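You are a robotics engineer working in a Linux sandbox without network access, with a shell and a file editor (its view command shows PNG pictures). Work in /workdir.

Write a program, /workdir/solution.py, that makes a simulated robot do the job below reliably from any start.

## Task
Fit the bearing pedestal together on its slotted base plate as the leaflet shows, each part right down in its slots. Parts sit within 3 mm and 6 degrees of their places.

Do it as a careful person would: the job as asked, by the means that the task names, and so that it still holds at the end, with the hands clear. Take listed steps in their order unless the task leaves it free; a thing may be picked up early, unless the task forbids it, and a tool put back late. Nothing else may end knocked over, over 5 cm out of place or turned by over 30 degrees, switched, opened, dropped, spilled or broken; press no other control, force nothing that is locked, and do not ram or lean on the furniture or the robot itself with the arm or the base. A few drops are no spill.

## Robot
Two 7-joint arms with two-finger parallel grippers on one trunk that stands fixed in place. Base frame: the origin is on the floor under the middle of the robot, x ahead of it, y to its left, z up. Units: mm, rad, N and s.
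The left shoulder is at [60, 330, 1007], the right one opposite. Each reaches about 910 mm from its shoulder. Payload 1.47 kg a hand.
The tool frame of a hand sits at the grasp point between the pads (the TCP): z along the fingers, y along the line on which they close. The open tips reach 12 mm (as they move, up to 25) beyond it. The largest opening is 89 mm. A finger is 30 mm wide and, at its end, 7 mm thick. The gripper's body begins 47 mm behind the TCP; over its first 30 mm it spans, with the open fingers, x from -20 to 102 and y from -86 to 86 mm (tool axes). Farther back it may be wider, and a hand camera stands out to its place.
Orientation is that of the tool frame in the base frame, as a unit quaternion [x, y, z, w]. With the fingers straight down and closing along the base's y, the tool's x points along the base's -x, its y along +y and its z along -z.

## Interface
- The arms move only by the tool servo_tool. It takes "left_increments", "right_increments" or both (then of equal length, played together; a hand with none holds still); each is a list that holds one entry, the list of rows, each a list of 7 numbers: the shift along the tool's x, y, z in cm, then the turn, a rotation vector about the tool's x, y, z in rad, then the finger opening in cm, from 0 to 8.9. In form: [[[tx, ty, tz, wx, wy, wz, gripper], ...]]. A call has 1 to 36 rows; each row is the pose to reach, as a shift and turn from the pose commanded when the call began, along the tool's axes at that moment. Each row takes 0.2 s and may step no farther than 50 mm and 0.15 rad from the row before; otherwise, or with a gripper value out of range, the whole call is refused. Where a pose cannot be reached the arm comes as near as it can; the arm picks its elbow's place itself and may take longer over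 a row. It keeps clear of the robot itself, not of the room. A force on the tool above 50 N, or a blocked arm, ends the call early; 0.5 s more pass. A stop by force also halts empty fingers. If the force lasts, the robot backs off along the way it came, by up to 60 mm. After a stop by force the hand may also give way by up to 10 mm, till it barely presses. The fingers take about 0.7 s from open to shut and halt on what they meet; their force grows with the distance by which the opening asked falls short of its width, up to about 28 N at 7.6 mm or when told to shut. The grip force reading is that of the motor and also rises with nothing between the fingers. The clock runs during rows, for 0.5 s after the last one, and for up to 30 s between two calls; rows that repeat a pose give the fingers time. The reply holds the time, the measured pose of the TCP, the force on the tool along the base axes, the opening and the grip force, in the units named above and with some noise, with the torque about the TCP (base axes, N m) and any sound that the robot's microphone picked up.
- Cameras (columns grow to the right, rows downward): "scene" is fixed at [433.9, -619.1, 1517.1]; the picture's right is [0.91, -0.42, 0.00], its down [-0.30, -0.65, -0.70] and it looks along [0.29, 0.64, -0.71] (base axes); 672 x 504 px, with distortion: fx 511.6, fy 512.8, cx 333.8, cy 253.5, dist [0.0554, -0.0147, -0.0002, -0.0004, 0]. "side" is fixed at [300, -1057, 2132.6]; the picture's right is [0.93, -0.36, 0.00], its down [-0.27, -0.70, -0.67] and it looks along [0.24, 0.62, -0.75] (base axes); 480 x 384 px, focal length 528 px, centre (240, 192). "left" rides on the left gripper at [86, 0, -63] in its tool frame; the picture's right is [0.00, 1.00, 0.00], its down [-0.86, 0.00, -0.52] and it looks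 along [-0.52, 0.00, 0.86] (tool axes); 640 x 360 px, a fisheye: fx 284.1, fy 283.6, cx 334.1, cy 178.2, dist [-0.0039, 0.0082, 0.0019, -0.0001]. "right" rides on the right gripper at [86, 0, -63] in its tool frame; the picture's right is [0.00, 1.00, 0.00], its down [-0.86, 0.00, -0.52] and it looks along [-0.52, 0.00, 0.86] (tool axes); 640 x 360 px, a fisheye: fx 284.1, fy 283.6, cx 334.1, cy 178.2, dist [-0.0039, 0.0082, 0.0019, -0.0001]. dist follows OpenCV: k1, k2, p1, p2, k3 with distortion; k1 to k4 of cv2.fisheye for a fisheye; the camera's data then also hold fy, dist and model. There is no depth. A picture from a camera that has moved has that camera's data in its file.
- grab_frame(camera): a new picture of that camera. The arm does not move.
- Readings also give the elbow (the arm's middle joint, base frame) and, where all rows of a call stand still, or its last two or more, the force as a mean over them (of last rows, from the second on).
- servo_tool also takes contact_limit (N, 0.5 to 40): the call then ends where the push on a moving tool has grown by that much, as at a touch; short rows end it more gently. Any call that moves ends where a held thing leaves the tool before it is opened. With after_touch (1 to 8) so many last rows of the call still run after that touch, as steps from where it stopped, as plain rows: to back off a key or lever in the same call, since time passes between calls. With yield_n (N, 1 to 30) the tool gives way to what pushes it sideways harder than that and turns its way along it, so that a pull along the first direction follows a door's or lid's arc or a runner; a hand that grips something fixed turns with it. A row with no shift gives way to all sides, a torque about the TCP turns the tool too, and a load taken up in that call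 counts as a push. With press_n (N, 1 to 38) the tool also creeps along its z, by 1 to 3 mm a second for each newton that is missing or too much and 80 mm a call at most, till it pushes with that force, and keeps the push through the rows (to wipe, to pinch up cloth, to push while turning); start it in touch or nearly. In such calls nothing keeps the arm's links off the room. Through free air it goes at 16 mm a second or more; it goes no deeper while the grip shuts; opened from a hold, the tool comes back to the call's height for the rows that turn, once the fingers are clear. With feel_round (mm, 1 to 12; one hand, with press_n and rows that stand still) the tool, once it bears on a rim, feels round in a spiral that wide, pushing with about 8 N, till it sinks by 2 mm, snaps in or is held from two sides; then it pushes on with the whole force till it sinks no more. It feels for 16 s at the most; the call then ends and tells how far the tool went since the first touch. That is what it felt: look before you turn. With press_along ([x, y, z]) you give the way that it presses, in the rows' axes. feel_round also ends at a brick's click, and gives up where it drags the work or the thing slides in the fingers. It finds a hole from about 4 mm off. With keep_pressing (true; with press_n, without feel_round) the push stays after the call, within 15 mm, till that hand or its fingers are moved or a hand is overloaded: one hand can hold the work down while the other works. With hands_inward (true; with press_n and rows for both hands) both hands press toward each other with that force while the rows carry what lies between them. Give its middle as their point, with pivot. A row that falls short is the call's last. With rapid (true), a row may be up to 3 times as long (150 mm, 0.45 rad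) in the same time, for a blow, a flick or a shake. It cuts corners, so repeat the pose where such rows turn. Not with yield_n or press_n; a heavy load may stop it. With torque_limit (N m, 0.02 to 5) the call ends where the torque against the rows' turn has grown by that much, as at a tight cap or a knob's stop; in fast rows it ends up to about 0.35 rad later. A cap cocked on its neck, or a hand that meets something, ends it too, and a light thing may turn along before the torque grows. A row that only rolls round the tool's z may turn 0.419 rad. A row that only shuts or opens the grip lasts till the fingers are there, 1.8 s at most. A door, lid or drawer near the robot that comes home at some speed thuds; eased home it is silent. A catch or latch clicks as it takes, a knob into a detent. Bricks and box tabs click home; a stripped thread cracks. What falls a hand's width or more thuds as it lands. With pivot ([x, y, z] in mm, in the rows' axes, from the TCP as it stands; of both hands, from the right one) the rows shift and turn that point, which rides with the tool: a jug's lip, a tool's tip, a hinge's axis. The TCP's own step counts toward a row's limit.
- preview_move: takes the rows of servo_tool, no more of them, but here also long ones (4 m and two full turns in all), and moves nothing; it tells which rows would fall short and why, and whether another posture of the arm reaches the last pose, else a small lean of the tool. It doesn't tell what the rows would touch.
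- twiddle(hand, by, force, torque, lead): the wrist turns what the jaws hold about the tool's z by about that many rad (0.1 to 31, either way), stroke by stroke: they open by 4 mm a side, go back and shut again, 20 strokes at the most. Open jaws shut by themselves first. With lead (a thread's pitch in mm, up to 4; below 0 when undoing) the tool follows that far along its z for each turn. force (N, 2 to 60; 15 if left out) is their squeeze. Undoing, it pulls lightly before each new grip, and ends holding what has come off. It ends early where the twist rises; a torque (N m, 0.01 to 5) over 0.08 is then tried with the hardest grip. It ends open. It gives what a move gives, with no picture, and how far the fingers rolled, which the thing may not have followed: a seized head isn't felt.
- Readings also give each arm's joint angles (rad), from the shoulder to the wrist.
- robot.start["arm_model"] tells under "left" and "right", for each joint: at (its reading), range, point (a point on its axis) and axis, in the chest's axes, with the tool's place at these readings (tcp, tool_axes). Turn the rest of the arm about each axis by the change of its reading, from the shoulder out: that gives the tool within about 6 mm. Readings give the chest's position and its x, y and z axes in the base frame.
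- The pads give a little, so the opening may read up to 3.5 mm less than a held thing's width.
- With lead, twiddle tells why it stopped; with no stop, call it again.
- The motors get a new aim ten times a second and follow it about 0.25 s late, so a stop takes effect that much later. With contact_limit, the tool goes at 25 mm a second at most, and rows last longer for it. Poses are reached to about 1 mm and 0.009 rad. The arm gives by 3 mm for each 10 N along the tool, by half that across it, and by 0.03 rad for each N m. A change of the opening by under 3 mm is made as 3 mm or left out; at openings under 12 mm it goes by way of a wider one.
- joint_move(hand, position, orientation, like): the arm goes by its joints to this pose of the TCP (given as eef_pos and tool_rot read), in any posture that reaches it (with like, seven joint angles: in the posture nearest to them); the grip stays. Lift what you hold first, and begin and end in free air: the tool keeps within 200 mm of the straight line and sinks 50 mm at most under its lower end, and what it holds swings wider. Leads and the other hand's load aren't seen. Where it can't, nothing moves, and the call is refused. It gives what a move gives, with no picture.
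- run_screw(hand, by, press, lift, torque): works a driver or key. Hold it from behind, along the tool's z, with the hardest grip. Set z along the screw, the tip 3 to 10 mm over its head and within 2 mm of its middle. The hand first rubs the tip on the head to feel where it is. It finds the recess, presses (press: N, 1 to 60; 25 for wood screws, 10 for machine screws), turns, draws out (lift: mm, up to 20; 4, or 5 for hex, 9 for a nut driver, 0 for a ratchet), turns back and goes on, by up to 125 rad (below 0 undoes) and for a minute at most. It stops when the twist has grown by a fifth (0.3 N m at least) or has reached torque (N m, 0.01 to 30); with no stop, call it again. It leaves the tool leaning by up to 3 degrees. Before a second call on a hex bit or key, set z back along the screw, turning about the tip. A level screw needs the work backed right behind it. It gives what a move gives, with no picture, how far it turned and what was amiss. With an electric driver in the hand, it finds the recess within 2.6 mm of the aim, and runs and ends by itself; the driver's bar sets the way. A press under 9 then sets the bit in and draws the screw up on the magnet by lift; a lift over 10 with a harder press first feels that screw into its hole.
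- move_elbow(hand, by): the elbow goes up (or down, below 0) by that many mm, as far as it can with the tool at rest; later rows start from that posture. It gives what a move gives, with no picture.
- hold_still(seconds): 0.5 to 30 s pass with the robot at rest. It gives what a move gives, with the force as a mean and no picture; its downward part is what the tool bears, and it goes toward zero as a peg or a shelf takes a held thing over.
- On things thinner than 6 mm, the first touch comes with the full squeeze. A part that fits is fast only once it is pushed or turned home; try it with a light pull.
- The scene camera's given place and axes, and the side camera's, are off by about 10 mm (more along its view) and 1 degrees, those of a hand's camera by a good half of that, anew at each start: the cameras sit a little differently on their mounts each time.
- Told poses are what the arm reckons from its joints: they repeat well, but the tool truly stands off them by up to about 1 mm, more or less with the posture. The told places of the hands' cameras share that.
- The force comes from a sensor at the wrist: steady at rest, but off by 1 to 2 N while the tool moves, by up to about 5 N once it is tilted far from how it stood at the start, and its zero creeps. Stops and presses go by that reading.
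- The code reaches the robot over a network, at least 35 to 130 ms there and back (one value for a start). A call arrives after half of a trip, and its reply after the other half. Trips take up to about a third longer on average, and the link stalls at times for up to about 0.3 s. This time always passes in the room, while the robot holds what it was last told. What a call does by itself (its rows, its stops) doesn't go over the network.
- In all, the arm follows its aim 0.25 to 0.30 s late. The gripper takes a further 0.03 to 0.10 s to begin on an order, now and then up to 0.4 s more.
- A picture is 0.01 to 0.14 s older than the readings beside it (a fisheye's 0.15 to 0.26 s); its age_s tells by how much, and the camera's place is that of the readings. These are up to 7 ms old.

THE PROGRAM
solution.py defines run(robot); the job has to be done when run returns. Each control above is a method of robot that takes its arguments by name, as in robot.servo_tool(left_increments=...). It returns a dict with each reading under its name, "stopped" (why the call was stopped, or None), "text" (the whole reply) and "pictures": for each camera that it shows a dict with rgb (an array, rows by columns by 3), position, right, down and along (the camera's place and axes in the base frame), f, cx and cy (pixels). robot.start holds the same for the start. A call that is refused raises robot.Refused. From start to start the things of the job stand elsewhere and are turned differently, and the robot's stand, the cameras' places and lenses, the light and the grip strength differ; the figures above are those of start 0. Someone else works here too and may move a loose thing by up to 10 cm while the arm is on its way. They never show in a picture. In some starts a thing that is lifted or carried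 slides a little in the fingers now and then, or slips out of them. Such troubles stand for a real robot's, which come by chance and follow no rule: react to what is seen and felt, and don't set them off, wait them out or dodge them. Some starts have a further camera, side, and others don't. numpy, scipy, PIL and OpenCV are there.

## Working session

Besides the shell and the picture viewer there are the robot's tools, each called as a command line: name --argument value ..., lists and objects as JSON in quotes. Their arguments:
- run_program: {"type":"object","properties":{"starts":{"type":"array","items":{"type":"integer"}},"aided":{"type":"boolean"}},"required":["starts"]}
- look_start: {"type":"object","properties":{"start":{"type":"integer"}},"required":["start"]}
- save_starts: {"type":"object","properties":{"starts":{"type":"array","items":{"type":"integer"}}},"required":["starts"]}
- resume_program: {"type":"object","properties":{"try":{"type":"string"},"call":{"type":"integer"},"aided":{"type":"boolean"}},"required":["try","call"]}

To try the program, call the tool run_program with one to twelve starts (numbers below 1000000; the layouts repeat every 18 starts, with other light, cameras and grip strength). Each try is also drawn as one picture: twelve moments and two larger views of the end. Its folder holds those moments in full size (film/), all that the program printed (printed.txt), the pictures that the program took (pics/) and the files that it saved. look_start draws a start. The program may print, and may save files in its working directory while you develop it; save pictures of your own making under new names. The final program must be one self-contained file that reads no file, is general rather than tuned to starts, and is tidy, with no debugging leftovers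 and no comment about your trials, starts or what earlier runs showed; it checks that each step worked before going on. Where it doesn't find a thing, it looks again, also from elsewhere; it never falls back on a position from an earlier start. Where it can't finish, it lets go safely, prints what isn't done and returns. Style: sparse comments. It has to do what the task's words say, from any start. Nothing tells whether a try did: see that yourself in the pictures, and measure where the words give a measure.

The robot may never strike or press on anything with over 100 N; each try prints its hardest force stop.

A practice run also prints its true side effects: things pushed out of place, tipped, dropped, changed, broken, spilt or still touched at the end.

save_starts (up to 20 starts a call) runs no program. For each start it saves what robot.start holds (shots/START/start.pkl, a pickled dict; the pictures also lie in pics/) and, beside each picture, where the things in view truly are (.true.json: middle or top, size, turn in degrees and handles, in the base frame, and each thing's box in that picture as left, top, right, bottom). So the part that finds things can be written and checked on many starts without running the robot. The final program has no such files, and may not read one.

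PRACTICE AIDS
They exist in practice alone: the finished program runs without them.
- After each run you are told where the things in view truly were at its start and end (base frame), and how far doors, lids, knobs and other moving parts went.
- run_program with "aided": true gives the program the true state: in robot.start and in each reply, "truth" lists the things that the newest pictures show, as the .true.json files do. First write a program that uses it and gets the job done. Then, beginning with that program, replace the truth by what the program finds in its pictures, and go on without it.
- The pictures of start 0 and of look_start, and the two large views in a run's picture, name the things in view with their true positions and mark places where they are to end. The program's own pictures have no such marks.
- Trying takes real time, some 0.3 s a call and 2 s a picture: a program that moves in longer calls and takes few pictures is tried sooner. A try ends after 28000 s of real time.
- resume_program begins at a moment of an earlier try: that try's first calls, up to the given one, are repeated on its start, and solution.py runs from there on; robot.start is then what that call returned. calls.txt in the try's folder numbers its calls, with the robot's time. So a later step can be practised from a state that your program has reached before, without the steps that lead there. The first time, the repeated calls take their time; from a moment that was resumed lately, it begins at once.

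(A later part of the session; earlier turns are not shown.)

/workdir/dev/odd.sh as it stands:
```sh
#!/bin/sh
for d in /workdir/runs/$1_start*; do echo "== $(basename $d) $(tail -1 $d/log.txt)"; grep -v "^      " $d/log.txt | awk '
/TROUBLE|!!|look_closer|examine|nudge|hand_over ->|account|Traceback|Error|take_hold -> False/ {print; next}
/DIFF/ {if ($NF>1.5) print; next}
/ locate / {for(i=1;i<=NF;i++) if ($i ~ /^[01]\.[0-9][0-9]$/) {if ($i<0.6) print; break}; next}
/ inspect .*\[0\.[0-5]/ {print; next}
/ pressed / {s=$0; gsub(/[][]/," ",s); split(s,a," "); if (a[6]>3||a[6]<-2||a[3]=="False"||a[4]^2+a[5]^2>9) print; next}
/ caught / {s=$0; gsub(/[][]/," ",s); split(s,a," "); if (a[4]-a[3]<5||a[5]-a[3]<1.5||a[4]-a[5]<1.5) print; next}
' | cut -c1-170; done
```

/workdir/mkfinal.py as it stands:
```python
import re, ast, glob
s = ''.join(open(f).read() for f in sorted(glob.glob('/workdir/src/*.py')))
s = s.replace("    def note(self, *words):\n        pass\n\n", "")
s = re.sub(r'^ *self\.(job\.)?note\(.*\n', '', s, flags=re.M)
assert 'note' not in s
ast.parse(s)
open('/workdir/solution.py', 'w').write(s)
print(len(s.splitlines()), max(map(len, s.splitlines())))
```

run_program --starts '[68,69,70,71,72,73,74,75,76,81]' --aided true

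```text
start 68: the program ran to its end; ended at 1193 s after 639 calls; force stops 0; side effects: none; picture: runs/036_start68/film.png
truly, at the start (base frame, mm): slotted base plate middle [623.0, 42.0, 744.0], turned -156.0 degrees; long web plate middle [757.0, 350.0, 788.0], turned -100.0 degrees; cross rib middle [703.0, -129.0, 784.0], turned 1.0 degrees; lifting lug middle [663.0, 448.0, 780.0], turned -10.0 degrees; round boss middle [657.0, 62.0, 760.0], turned 119.0 degrees; long web plate middle [708.0, 359.0, 788.0], turned -100.0 degrees; cross rib middle [704.0, -181.0, 784.0], turned 1.0 degrees; lifting lug middle [654.0, 399.0, 780.0], turned -10.0 degrees; round boss middle [782.0, 97.0, 752.0], turned 136.0 degrees; gusset middle [748.0, -241.0, 779.0], turned 1.0 degrees; gusset middle [749.0, -301.0, 779.0], turned 1.0 degrees; gusset middle [661.0, -242.0, 779.0], turned -179.0 degrees; gusset middle [662.0, -302.0, 779.0], turned -179.0 degrees; top plate middle [547.0, 127.0, 750.0], turned 87.0 degrees; plate rest middle [540.0, 315.0, 748.0], turned -90.0 degrees
truly, at the end (base frame, mm): slotted base plate middle [581.0, 21.0, 744.0], turned -158.0 degrees; long web plate middle [575.0, 39.0, 778.0], turned 22.0 degrees; cross rib middle [516.0, -5.0, 774.0], turned -68.0 degrees; lifting lug middle [474.0, -22.0, 770.0], turned -69.0 degrees; round boss middle [538.0, 4.0, 821.0], turned -43.0 degrees; long web plate middle [589.0, 3.0, 778.0], turned 22.0 degrees; cross rib middle [647.0, 47.0, 774.0], turned 112.0 degrees; lifting lug middle [689.0, 64.0, 770.0], turned 112.0 degrees; round boss middle [626.0, 38.0, 821.0], turned 134.0 degrees; gusset middle [543.0, 53.0, 769.0], turned 112.0 degrees; gusset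 middle [620.0, -11.0, 769.0], turned -68.0 degrees; gusset middle [588.0, 71.0, 769.0], turned 112.0 degrees; gusset middle [575.0, -28.0, 769.0], turned -68.0 degrees; top plate middle [582.0, 21.0, 812.0], turned 22.0 degrees; plate rest middle [540.0, 315.0, 748.0], turned -90.0 degrees
a boss slipped out of the fingers; looking again
a boss slipped out of the fingers; looking again

start 69: the program ran to its end; ended at 844 s after 489 calls; force stops 0; side effects: none; picture: runs/036_start69/film.png
truly, at the start (base frame, mm): slotted base plate middle [661.0, 14.0, 744.0], turned -23.0 degrees; long web plate middle [737.0, 292.0, 788.0], turned -92.0 degrees; cross rib middle [577.0, -181.0, 784.0], turned 18.0 degrees; lifting lug middle [630.0, 376.0, 780.0], turned -2.0 degrees; round boss middle [454.0, 195.0, 752.0], turned -61.0 degrees; long web plate middle [687.0, 294.0, 788.0], turned -92.0 degrees; cross rib middle [593.0, -231.0, 784.0], turned 18.0 degrees; lifting lug middle [628.0, 326.0, 780.0], turned -2.0 degrees; round boss middle [819.0, 404.0, 752.0], turned -145.0 degrees; gusset middle [654.0, -274.0, 779.0], turned 18.0 degrees; gusset middle [672.0, -331.0, 779.0], turned 18.0 degrees; gusset middle [571.0, -301.0, 779.0], turned -162.0 degrees; gusset middle [590.0, -358.0, 779.0], turned -162.0 degrees; top plate middle [462.0, 366.0, 760.0], turned 113.0 degrees; large parts board middle [679.0, 294.0, 749.0], turned -92.0 degrees; small parts board middle [606.0, -269.0, 749.0], turned -72.0 degrees
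truly, at the end (base frame, mm): slotted base plate middle [582.0, 49.0, 744.0], turned -24.0 degrees; long web plate middle [574.0, 31.0, 778.0], turned 156.0 degrees; cross rib middle [518.0, 78.0, 774.0], turned 65.0 degrees; lifting lug middle [476.0, 97.0, 770.0], turned 66.0 degrees; round boss middle [625.0, 29.0, 821.0], turned 133.0 degrees; long web plate middle [590.0, 66.0, 778.0], turned 156.0 degrees; cross rib middle [646.0, 20.0, 774.0], turned -114.0 degrees; lifting lug middle [688.0, 1.0, 770.0], turned -114.0 degrees; round boss middle [540.0, 68.0, 821.0], turned -172.0 degrees; gusset middle [578.0, 98.0, 769.0], turned 66.0 degrees; gusset middle [586.0, -1.0, 769.0], turned -115.0 degrees; gusset middle [622.0, 78.0, 769.0], turned 66.0 degrees; gusset middle [542.0, 19.0, 769.0], turned -115.0 degrees; top plate middle [582.0, 49.0, 812.0], turned -25.0 degrees; plate rest middle [499.0, 316.0, 748.0], turned -77.0 degrees

start 70: the program ran to its end; ended at 831 s after 488 calls; force stops 0; side effects: none; picture: runs/036_start70/film.png
truly, at the start (base frame, mm): slotted base plate middle [592.0, 36.0, 744.0], turned -83.0 degrees; long web plate middle [703.0, 320.0, 788.0], turned -99.0 degrees; cross rib middle [646.0, -152.0, 784.0], turned -6.0 degrees; lifting lug middle [607.0, 417.0, 780.0], turned -9.0 degrees; round boss middle [427.0, 42.0, 752.0], turned 9.0 degrees; long web plate middle [654.0, 328.0, 788.0], turned -99.0 degrees; cross rib middle [641.0, -204.0, 784.0], turned -6.0 degrees; lifting lug middle [599.0, 367.0, 780.0], turned -9.0 degrees; round boss middle [498.0, 35.0, 752.0], turned 159.0 degrees; gusset middle [678.0, -268.0, 779.0], turned -6.0 degrees; gusset middle [671.0,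 -328.0, 779.0], turned -6.0 degrees; gusset middle [591.0, -259.0, 779.0], turned 174.0 degrees; gusset middle [585.0, -318.0, 779.0], turned 174.0 degrees; top plate middle [430.0, 336.0, 754.0], turned -105.0 degrees; plate rest middle [489.0, 292.0, 748.0], turned -92.0 degrees; small parts board middle [637.0, -243.0, 749.0], turned -96.0 degrees
truly, at the end (base frame, mm): slotted base plate middle [592.0, 36.0, 744.0], turned -83.0 degrees; long web plate middle [610.0, 38.0, 778.0], turned 97.0 degrees; cross rib middle [600.0, -33.0, 774.0], turned 7.0 degrees; lifting lug middle [605.0, -79.0, 770.0], turned -173.0 degrees; round boss middle [587.0, 83.0, 821.0], turned -134.0 degrees; long web plate middle [573.0, 34.0, 778.0], turned -83.0 degrees; cross rib middle [583.0, 106.0, 774.0], turned -173.0 degrees; lifting lug middle [578.0, 152.0, 770.0], turned 7.0 degrees; round boss middle [598.0, -10.0, 821.0], turned 164.0 degrees; gusset middle [546.0, 55.0, 769.0], turned -174.0 degrees; gusset middle [638.0, 18.0, 769.0], turned 7.0 degrees; gusset middle [632.0, 65.0, 769.0], turned 7.0 degrees; gusset middle [551.0, 7.0, 769.0], turned -173.0 degrees; top plate middle [592.0, 37.0, 812.0], turned -83.0 degrees; plate rest middle [489.0, 292.0, 748.0], turned -92.0 degrees; large parts board middle [645.0, 330.0, 749.0], turned -99.0 degrees

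start 71: the program ran to its end; ended at 1041 s after 578 calls; force stops 0; side effects: none; picture: runs/036_start71/film.png
truly, at the start (base frame, mm): slotted base plate middle [509.0, 54.0, 744.0], turned 13.0 degrees; long web plate middle [664.0, 386.0, 788.0], turned -100.0 degrees; cross rib middle [599.0, -150.0, 784.0], turned -25.0 degrees; lifting lug middle [570.0, 485.0, 780.0], turned -10.0 degrees; round boss middle [745.0, 360.0, 752.0], turned 149.0 degrees; long web plate middle [615.0, 395.0, 788.0], turned -100.0 degrees; cross rib middle [578.0, -197.0, 784.0], turned -25.0 degrees; lifting lug middle [561.0, 435.0, 780.0], turned -10.0 degrees; round boss middle [576.0, 234.0, 752.0], turned -136.0 degrees; gusset middle [592.0, -270.0, 779.0], turned -25.0 degrees; gusset middle [567.0, -325.0, 779.0], turned -25.0 degrees; gusset middle [513.0, -234.0, 779.0], turned 155.0 degrees; gusset middle [488.0, -288.0, 779.0], turned 155.0 degrees; top plate middle [403.0, 386.0, 754.0], turned -113.0 degrees; small parts board middle [561.0, -234.0, 749.0], turned -115.0 degrees; plate rest middle [425.0, 313.0, 748.0], turned -117.0 degrees
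truly, at the end (base frame, mm): slotted base plate middle [506.0, 51.0, 744.0], turned 13.0 degrees; long web plate middle [502.0, 69.0, 778.0], turned -167.0 degrees; cross rib middle [438.0, 35.0, 774.0], turned -77.0 degrees; lifting lug middle [619.0, 78.0, 770.0], turned 103.0 degrees; round boss middle [461.0, 40.0, 821.0], turned -85.0 degrees; long web plate middle [511.0, 33.0, 778.0], turned -167.0 degrees; cross rib middle [575.0, 67.0, 774.0], turned 103.0 degrees; lifting lug middle [394.0, 24.0, 770.0], turned -77.0 degrees; round boss middle [552.0, 62.0, 821.0], turned -40.0 degrees; gusset middle [520.0, 99.0, 769.0], turned 103.0 degrees; gusset middle [493.0, 3.0, 769.0], turned -77.0 degrees; gusset middle [473.0, 88.0, 769.0], turned 104.0 degrees; gusset middle [540.0, 14.0, 769.0], turned -77.0 degrees; top plate middle [507.0, 51.0, 812.0], turned -167.0 degrees; plate rest middle [425.0, 314.0, 748.0], turned -117.0 degrees; large parts board middle [606.0, 397.0, 749.0], turned -100.0 degrees
a lug slipped out of the fingers; looking again
the top plate is not where it was; looking again

start 72: the program ran to its end; ended at 1032 s after 593 calls; force stops 0; side effects: none; picture: runs/036_start72/film.png
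truly, at the start (base frame, mm): slotted base plate middle [665.0, 42.0, 744.0], turned 167.0 degrees; long web plate middle [803.0, 285.0, 788.0], turned -90.0 degrees; cross rib middle [702.0, -180.0, 784.0], turned -25.0 degrees; lifting lug middle [693.0, 365.0, 780.0], turned 0.0 degrees; round boss middle [864.0, 202.0, 752.0], turned 83.0 degrees; long web plate middle [753.0, 285.0, 788.0], turned -90.0 degrees; cross rib middle [680.0, -227.0, 784.0], turned -25.0 degrees; lifting lug middle [693.0, 315.0, 780.0], turned 0.0 degrees; round boss middle [696.0, 53.0, 760.0], turned 74.0 degrees; gusset middle [694.0, -300.0, 779.0], turned -25.0 degrees; gusset middle [668.0, -354.0, 779.0], turned -25.0 degrees; gusset middle [615.0, -263.0, 779.0], turned 155.0 degrees; gusset middle [590.0, -317.0, 779.0], turned 155.0 degrees; top plate middle [594.0, 125.0, 757.0], turned -117.0 degrees; small parts board middle [663.0, -263.0, 749.0], turned -115.0 degrees
truly, at the end (base frame, mm): slotted base plate middle [580.0, 56.0, 744.0], turned 166.0 degrees; long web plate middle [584.0, 75.0, 778.0], turned 166.0 degrees; cross rib middle [512.0, 73.0, 774.0], turned -104.0 degrees; lifting lug middle [467.0, 85.0, 770.0], turned 76.0 degrees; round boss middle [535.0, 68.0, 821.0], turned -51.0 degrees; long web plate middle [575.0, 38.0, 778.0], turned 166.0 degrees; cross rib middle [647.0, 39.0, 774.0], turned 76.0 degrees; lifting lug middle [692.0, 28.0, 770.0], turned 76.0 degrees; round boss middle [626.0, 44.0, 821.0], turned -67.0 degrees; gusset middle [567.0, 104.0, 769.0], turned 76.0 degrees; gusset middle [592.0, 8.0, 769.0], turned -104.0 degrees; gusset middle [546.0, 20.0, 769.0], turned -104.0 degrees; gusset middle [614.0, 93.0, 769.0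], turned 76.0 degrees; top plate middle [580.0, 56.0, 812.0], turned -14.0 degrees

start 73: the program ran to its end; ended at 1051 s after 566 calls; force stops 0; side effects: none; picture: runs/036_start73/film.png
truly, at the start (base frame, mm): slotted base plate middle [596.0, 172.0, 744.0], turned -95.0 degrees; long web plate middle [716.0, 447.0, 788.0], turned -95.0 degrees; cross rib middle [689.0, -54.0, 784.0], turned -2.0 degrees; lifting lug middle [614.0, 537.0, 780.0], turned -5.0 degrees; round boss middle [745.0, 150.0, 752.0], turned 96.0 degrees; long web plate middle [666.0, 452.0, 788.0], turned -95.0 degrees; cross rib middle [687.0, -106.0, 784.0], turned -2.0 degrees; lifting lug middle [609.0, 487.0, 780.0], turned -5.0 degrees; round boss middle [627.0, 75.0, 760.0], turned 12.0 degrees; gusset middle [729.0, -167.0, 779.0], turned -2.0 degrees; gusset middle [727.0, -227.0, 779.0], turned -2.0 degrees; gusset middle [642.0, -165.0, 779.0], turned 178.0 degrees; gusset middle [641.0, -225.0, 779.0], turned 178.0 degrees; top plate middle [566.0, 278.0, 757.0], turned 90.0 degrees; plate rest middle [490.0, 415.0, 748.0], turned -90.0 degrees; small parts board middle [686.0, -146.0, 749.0], turned -92.0 degrees
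truly, at the end (base frame, mm): slotted base plate middle [528.0, 109.0, 744.0], turned -94.0 degrees; long web plate middle [547.0, 108.0, 778.0], turned -94.0 degrees; cross rib middle [533.0, 179.0, 774.0], turned 176.0 degrees; lifting lug middle [520.0, -6.0, 770.0], turned 176.0 degrees; round boss middle [525.0, 62.0, 821.0], turned 61.0 degrees; long web plate middle [509.0, 111.0, 778.0], turned 86.0 degrees; cross rib middle [523.0, 40.0, 774.0], turned -4.0 degrees; lifting lug middle [537.0, 225.0, 770.0], turned -4.0 degrees; round boss middle [532.0, 156.0, 821.0], turned -177.0 degrees; gusset middle [573.0, 130.0, 769.0], turned -4.0 degrees; gusset middle [570.0, 82.0, 769.0], turned -4.0 degrees; gusset middle [483.0, 89.0, 769.0], turned 176.0 degrees; gusset middle [487.0, 137.0, 769.0], turned 176.0 degrees; top plate middle [528.0, 109.0, 812.0], turned 86.0 degrees; plate rest middle [490.0, 415.0, 748.0], turned -90.0 degrees; large parts board middle [658.0, 452.0, 749.0], turned -95.0 degrees
the fingers did not get a boss; looking again

start 74: the program ran to its end; ended at 1137 s after 629 calls; force stops 0; side effects: none; picture: runs/036_start74/film.png
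truly, at the start (base frame, mm): slotted base plate middle [667.0, 17.0, 744.0], turned -20.0 degrees; long web plate middle [765.0, 330.0, 788.0], turned -89.0 degrees; cross rib middle [538.0, -155.0, 784.0], turned 10.0 degrees; lifting lug middle [653.0, 408.0, 780.0], turned 1.0 degrees; round boss middle [448.0, 160.0, 752.0], turned -19.0 degrees; long web plate middle [715.0, 329.0, 788.0], turned -89.0 degrees; cross rib middle [546.0, -206.0, 784.0], turned 10.0 degrees; lifting lug middle [654.0, 358.0, 780.0], turned 1.0 degrees; round boss middle [585.0, -14.0, 760.0], turned -170.0 degrees; gusset middle [599.0, -258.0, 779.0], turned 10.0 degrees; gusset middle [609.0, -317.0, 779.0], turned 10.0 degrees; gusset middle [514.0, -272.0, 779.0], turned -170.0 degrees; gusset middle [523.0, -332.0, 779.0], turned -170.0 degrees; top plate middle [612.0, 145.0, 757.0], turned -88.0 degrees; small parts board middle [553.0, -246.0, 749.0], turned -80.0 degrees; plate rest middle [540.0, 315.0, 748.0], turned -90.0 degrees
truly, at the end (base frame, mm): slotted base plate middle [577.0, 59.0, 744.0], turned -19.0 degrees; long web plate middle [571.0, 41.0, 778.0], turned -19.0 degrees; cross rib middle [511.0, 81.0, 774.0], turned 71.0 degrees; lifting lug middle [687.0, 21.0, 770.0], turned -109.0 degrees; round boss middle [534.0, 74.0, 821.0], turned 113.0 degrees; long web plate middle [584.0, 77.0, 778.0], turned 161.0 degrees; cross rib middle [644.0, 36.0, 774.0], turned -109.0 degrees; lifting lug middle [467.0, 96.0, 770.0], turned -108.0 degrees; round boss middle [623.0, 44.0, 821.0], turned -131.0 degrees; gusset middle [586.0, 10.0, 769.0], turned -109.0 degrees; gusset middle [569.0, 108.0, 769.0], turned 71.0 degrees; gusset middle [540.0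, 25.0, 769.0], turned -109.0 degrees; gusset middle [614.0, 92.0, 769.0], turned 72.0 degrees; top plate middle [578.0, 59.0, 812.0], turned -19.0 degrees; plate rest middle [540.0, 315.0, 748.0], turned -90.0 degrees; small parts board middle [553.0, -246.0, 749.0], turned -80.0 degrees
a gusset slipped out of the fingers; looking again

start 75: the program ran to its end; ended at 1229 s after 657 calls; force stops 0; side effects: none; picture: runs/036_start75/film.png
truly, at the start (base frame, mm): slotted base plate middle [564.0, 142.0, 744.0], turned -98.0 degrees; long web plate middle [770.0, 449.0, 788.0], turned -80.0 degrees; cross rib middle [666.0, -95.0, 784.0], turned -1.0 degrees; lifting lug middle [649.0, 509.0, 780.0], turned 10.0 degrees; round boss middle [745.0, 102.0, 752.0], turned 23.0 degrees; long web plate middle [721.0, 440.0, 788.0], turned -80.0 degrees; cross rib middle [665.0, -147.0, 784.0], turned -1.0 degrees; lifting lug middle [657.0, 460.0, 780.0], turned 10.0 degrees; round boss middle [540.0, 205.0, 760.0], turned -36.0 degrees; gusset middle [708.0, -207.0, 779.0], turned -1.0 degrees; gusset middle [707.0, -267.0, 779.0], turned -1.0 degrees; gusset middle [621.0, -206.0, 779.0], turned 179.0 degrees; gusset middle [620.0, -266.0, 779.0], turned 179.0 degrees; top plate middle [463.0, 354.0, 755.0], turned 124.0 degrees; plate rest middle [510.0, 442.0, 748.0], turned -100.0 degrees; large parts board middle [713.0, 439.0, 749.0], turned -80.0 degrees
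truly, at the end (base frame, mm): slotted base plate middle [528.0, 110.0, 744.0], turned -99.0 degrees; long web plate middle [509.0, 113.0, 778.0], turned 81.0 degrees; cross rib middle [517.0, 40.0, 774.0], turned 171.0 degrees; lifting lug middle [546.0, 224.0, 770.0], turned -9.0 degrees; round boss middle [535.0, 156.0, 821.0], turned 11.0 degrees; long web plate middle [547.0, 107.0, 778.0], turned -99.0 degrees; cross rib middle [538.0, 179.0, 774.0], turned -9.0 degrees; lifting lug middle [510.0, -5.0, 770.0], turned -9.0 degrees; round boss middle [521.0, 63.0, 821.0], turned -106.0 degrees; gusset middle [488.0, 140.0, 769.0], turned 171.0 degrees; gusset middle [567.0, 79.0, 769.0], turned -9.0 degrees; gusset middle [481.0, 93.0, 769.0], turned 171.0 degrees; gusset middle [575.0, 127.0, 769.0], turned -9.0 degrees; top plate middle [528.0, 110.0, 812.0], turned 82.0 degrees; plate rest middle [510.0, 442.0, 748.0], turned -100.0 degrees; large parts board middle [694.0, 431.0, 749.0], turned -81.0 degrees
a top plate slipped out of the fingers; looking again

start 76: the program ran to its end; ended at 1259 s after 666 calls; force stops 0; side effects: none; picture: runs/036_start76/film.png
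truly, at the start (base frame, mm): slotted base plate middle [664.0, 29.0, 744.0], turned -91.0 degrees; long web plate middle [781.0, 367.0, 788.0], turned -103.0 degrees; cross rib middle [610.0, -187.0, 784.0], turned -2.0 degrees; lifting lug middle [693.0, 471.0, 780.0], turned -13.0 degrees; round boss middle [738.0, 52.0, 760.0], turned 30.0 degrees; long web plate middle [732.0, 379.0, 788.0], turned -103.0 degrees; cross rib middle [608.0, -239.0, 784.0], turned -2.0 degrees; lifting lug middle [681.0, 422.0, 780.0], turned -13.0 degrees; round boss middle [474.0, 373.0, 752.0], turned 70.0 degrees; gusset middle [649.0, -301.0, 779.0], turned -2.0 degrees; gusset middle [646.0, -361.0, 779.0], turned -2.0 degrees; gusset middle [562.0, -297.0, 779.0], turned 178.0 degrees; gusset middle [559.0, -357.0, 779.0], turned 178.0 degrees; top plate middle [519.0, 264.0, 756.0], turned 177.0 degrees; small parts board middle [606.0, -279.0, 749.0], turned -92.0 degrees; plate rest middle [546.0, 292.0, 748.0], turned -92.0 degrees
truly, at the end (base frame, mm): slotted base plate middle [608.0, 20.0, 744.0], turned -90.0 degrees; long web plate middle [627.0, 20.0, 778.0], turned 90.0 degrees; cross rib middle [608.0, -50.0, 774.0], turned 0.0 degrees; lifting lug middle [607.0, 136.0, 770.0], turned 1.0 degrees; round boss middle [607.0, 66.0, 821.0], turned 83.0 degrees; long web plate middle [589.0, 20.0, 778.0], turned 90.0 degrees; cross rib middle [607.0, 90.0, 774.0], turned 0.0 degrees; lifting lug middle [608.0, -96.0, 770.0], turned 0.0 degrees; round boss middle [608.0, -27.0, 821.0], turned 78.0 degrees; gusset middle [651.0, -4.0, 769.0], turned 0.0 degrees; gusset middle [564.0, 44.0, 769.0], turned -180.0 degrees; gusset middle [651.0, 44.0, 769.0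], turned 0.0 degrees; gusset middle [564.0, -4.0, 769.0], turned -180.0 degrees; top plate middle [607.0, 19.0, 812.0], turned 90.0 degrees; plate rest middle [547.0, 292.0, 748.0], turned -93.0 degrees; small parts board middle [606.0, -279.0, 749.0], turned -92.0 degrees
a top plate slipped out of the fingers; looking again
a boss slipped out of the fingers; looking again

start 81: the program ran to its end; ended at 1058 s after 605 calls; force stops 0; side effects: none; picture: runs/036_start81/film.png
truly, at the start (base frame, mm): slotted base plate middle [688.0, 111.0, 744.0], turned -171.0 degrees; long web plate middle [803.0, 435.0, 788.0], turned -90.0 degrees; cross rib middle [703.0, -49.0, 784.0], turned 2.0 degrees; lifting lug middle [693.0, 515.0, 780.0], turned 0.0 degrees; round boss middle [608.0, 206.0, 752.0], turned 6.0 degrees; long web plate middle [753.0, 435.0, 788.0], turned -90.0 degrees; cross rib middle [705.0, -101.0, 784.0], turned 2.0 degrees; lifting lug middle [693.0, 465.0, 780.0], turned 0.0 degrees; round boss middle [870.0, 475.0, 752.0], turned 169.0 degrees; gusset middle [751.0, -159.0, 779.0], turned 2.0 degrees; gusset middle [753.0, -219.0, 779.0], turned 2.0 degrees; gusset middle [664.0, -162.0, 779.0], turned -178.0 degrees; gusset middle [666.0, -222.0, 779.0], turned -178.0 degrees; top plate middle [588.0, 344.0, 758.0], turned 80.0 degrees; small parts board middle [707.0, -141.0, 749.0], turned -88.0 degrees; plate rest middle [565.0, 424.0, 748.0], turned -80.0 degrees
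truly, at the end (base frame, mm): slotted base plate middle [568.0, 55.0, 744.0], turned -172.0 degrees; long web plate middle [566.0, 73.0, 778.0], turned 8.0 degrees; cross rib middle [637.0, 65.0, 774.0], turned 98.0 degrees; lifting lug middle [454.0, 38.0, 770.0], turned -82.0 degrees; round boss middle [615.0, 62.0, 821.0], turned 1.0 degrees; long web plate middle [571.0, 36.0, 778.0], turned 8.0 degrees; cross rib middle [499.0, 44.0, 774.0], turned -82.0 degrees; lifting lug middle [683.0, 72.0, 770.0], turned 99.0 degrees; round boss middle [522.0, 48.0, 821.0], turned 1.0 degrees; gusset middle [551.0, 8.0, 769.0], turned -82.0 degrees; gusset middle [538.0, 94.0, 769.0], turned 98.0 degrees; gusset middle [598.0, 15.0, 769.0], turned -81.0 degrees; gusset middle [586.0, 101.0, 769.0], turned 98.0 degrees; top plate middle [569.0, 55.0, 812.0], turned 8.0 degrees; plate rest middle [564.0, 425.0, 748.0], turned -81.0 degrees
```

```bash
cd /workdir; dev/odd.sh 036 | head -90; grep -c "split False" runs/036_*/log.txt | tr '\n' ' '
```

```text
== 036_start68 [639] real 1852.30 cpu 112.10 MB 606
[135]     pressed True [-4.24  1.75  2.98] [ 0.4 -0.1 -2.3]
[142]     locate base plate 0.88 578 [-4.02  1.79 -0.13 -0.02  0.   -1.94] 0.58 579 DIFF 4.2
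[474]   !! joint_move stopped (right hand): the held thing left the tool; the commanded pose is now the measured one ['heard: thud']
[474] TROUBLE a boss slipped out of the fingers
[523] look_closer -> boss [ 539.2 -186.3  752. ] yaw 65.0 up [57.3  0. ]
[563]   !! servo_tool stopped in row 7 (right hand): the held thing left the tool; the commanded pose is now the measured one ['heard: thud']
[563] TROUBLE a boss slipped out of the fingers
== 036_start69 [489] real 1328.19 cpu 66.67 MB 359
[118]     locate base plate 0.80 550 [-8.17  0.04 -0.08 -0.05 -0.02 -0.41] 0.56 563 DIFF 5.7
[318]     pressed True [ 2.03 -0.93 -2.61] [-3.6  0.6 -0.4]
== 036_start70 [488] real 1279.57 cpu 68.93 MB 389
== 036_start71 [578] real 1642.25 cpu 100.57 MB 506
[182]     pressed True [-1.16  0.05 11.33] [-1.4  2.7 -0.7]
[261]     pressed True [-0.54  0.07  3.15] [-1.3 -0.2  0.6]
[339]     pressed True [ 2.25 -0.71  3.63] [-0.6  1.1 -2.8]
[374]   !! servo_tool stopped in row 3 (left hand): the held thing left the tool; the commanded pose is now the measured one ['heard: thud']
[374] TROUBLE a lug slipped out of the fingers
[417] look_closer -> lug [116.   0.   0.] yaw 90.0 up [0. 0.]
[453]     locate top plate 0.09 386 [  8.79  -4.3    0.71 -27.04  -4.13  -3.66] 0.09 340 DIFF 43.5
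[453]     locate top plate 0.12 390 [11.03  9.99 -4.76 17.06 -9.57  1.07] 0.09 386 DIFF 48.9
[453] TROUBLE the top plate is not where it was
== 036_start72 [593] real 1546.12 cpu 71.94 MB 386
== 036_start73 [566] real 1635.68 cpu 77.38 MB 386
[355]     pressed True [ 4.99  2.66 -0.29] [-0.1 -0.6 -2. ]
[362]     locate base plate 0.90 1220 [-2.53  2.85  0.02 -0.15 -0.03  1.53] 0.28 1173 DIFF 5.1
[463] TROUBLE the fingers did not get a boss
== 036_start74 [629] real 1821.12 cpu 98.47 MB 504
[134]     pressed True [ 4.07  0.74 -0.01] [ 1.4 -0.6 -1.3]
[141]     locate base plate 0.84 573 [ 3.06  0.11 -0.19  0.04  0.    2.21] 0.56 568 DIFF 3.4
[181]     pressed True [-4.39  1.24  5.03] [ 1.6 -0.7 -2.7]
[188]     locate base plate 0.78 661 [ 3.75 -1.66  0.03 -0.08  0.03 -2.1 ] 0.61 645 DIFF 5.2
[311]   !! servo_tool stopped in row 4 (right hand): the held thing left the tool; the commanded pose is now the measured one []
[311] TROUBLE a gusset slipped out of the fingers
[359] look_closer -> gusset [ 530.2 -337.9  760.4] yaw -174.0 up [  0.2 -57.3]
[388] hand_over -> 4.70 [0.1 0.4 0.4]
== 036_start75 [657] real 1896.14 cpu 88.16 MB 382
[154]     pressed True [-1.09  0.71  7.61] [-2.3  2.3 -0.9]
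[221]     pressed True [0.01 2.48 6.32] [-0.1  0.6 -1.7]
[390]     pressed True [1.28 2.16 4.57] [ 0.1  0.5 -1.9]
[528]   !! servo_tool stopped in row 8 (left hand): the held thing left the tool; the commanded pose is now the measured one []
[528] TROUBLE a top plate slipped out of the fingers
[656]     inspect top plate [0.58 0.37 0.32]
== 036_start76 [666] real 1959.21 cpu 148.51 MB 635
[102]   !! joint_move stopped (left hand): the held thing left the tool; the commanded pose is now the measured one ['heard: thud']
[102] TROUBLE a top plate slipped out of the fingers
[171]     pressed True [1.42 3.21 0.76] [ 1.4 -1.2 -1.8]
[399]     pressed True [-5.07 -0.91  5.77] [ 1.   0.7 -1.4]
[551]   !! servo_tool stopped in row 5 (left hand): the held thing left the tool; the commanded pose is now the measured one []
[551] TROUBLE a boss slipped out of the fingers
[621] look_closer -> boss [493.8 370.4 750.1] yaw 166.1 up [49.3 -0. ]
== 036_start81 [605] real 1611.56 cpu 132.62 MB 654
[90] look_closer -> boss [609.  201.3 752.5] yaw -84.4 up [57.3  0. ]
[109] look_closer -> boss [870.4 475.5 747.5] yaw 0.0 up [-0.1 -0. ]
runs/036_start68/log.txt:0 runs/036_start69/log.txt:0 runs/036_start70/log.txt:0 runs/036_start71/log.txt:0 runs/036_start72/log.txt:0 runs/036_start73/log.txt:0 runs/036_start74/log.txt:0 runs/036_start75/log.txt:0 runs/036_start76/log.txt:0 runs/036_start81/log.txt:0 
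```

```bash
cd /workdir; python mkfinal.py; wc -l solution.py; grep -n "note(\|open(\|pickle\|truth\|start 0\|trial" solution.py | head; grep -n "#" solution.py | head -80
```

```text
2024 146
2024 solution.py
17:# ---------------------------------------------------------------- frames
81:# ---------------------------------------------------------------- shapes
194:# ---------------------------------------------------------------- the parts, their boards and the gripper
268:# A grasp's pose is that of the tool in the frame of the part.
358:# ---------------------------------------------------------------- pictures
706:# ---------------------------------------------------------------- the things on the table
931:# ---------------------------------------------------------------- the arms
1189:# ---------------------------------------------------------------- planning
1497:# ---------------------------------------------------------------- the job
1543:    # ------------------------------------------------------------ seeing
1709:    # ------------------------------------------------------------ handling
1907:    # ------------------------------------------------------------ the order of the work
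```

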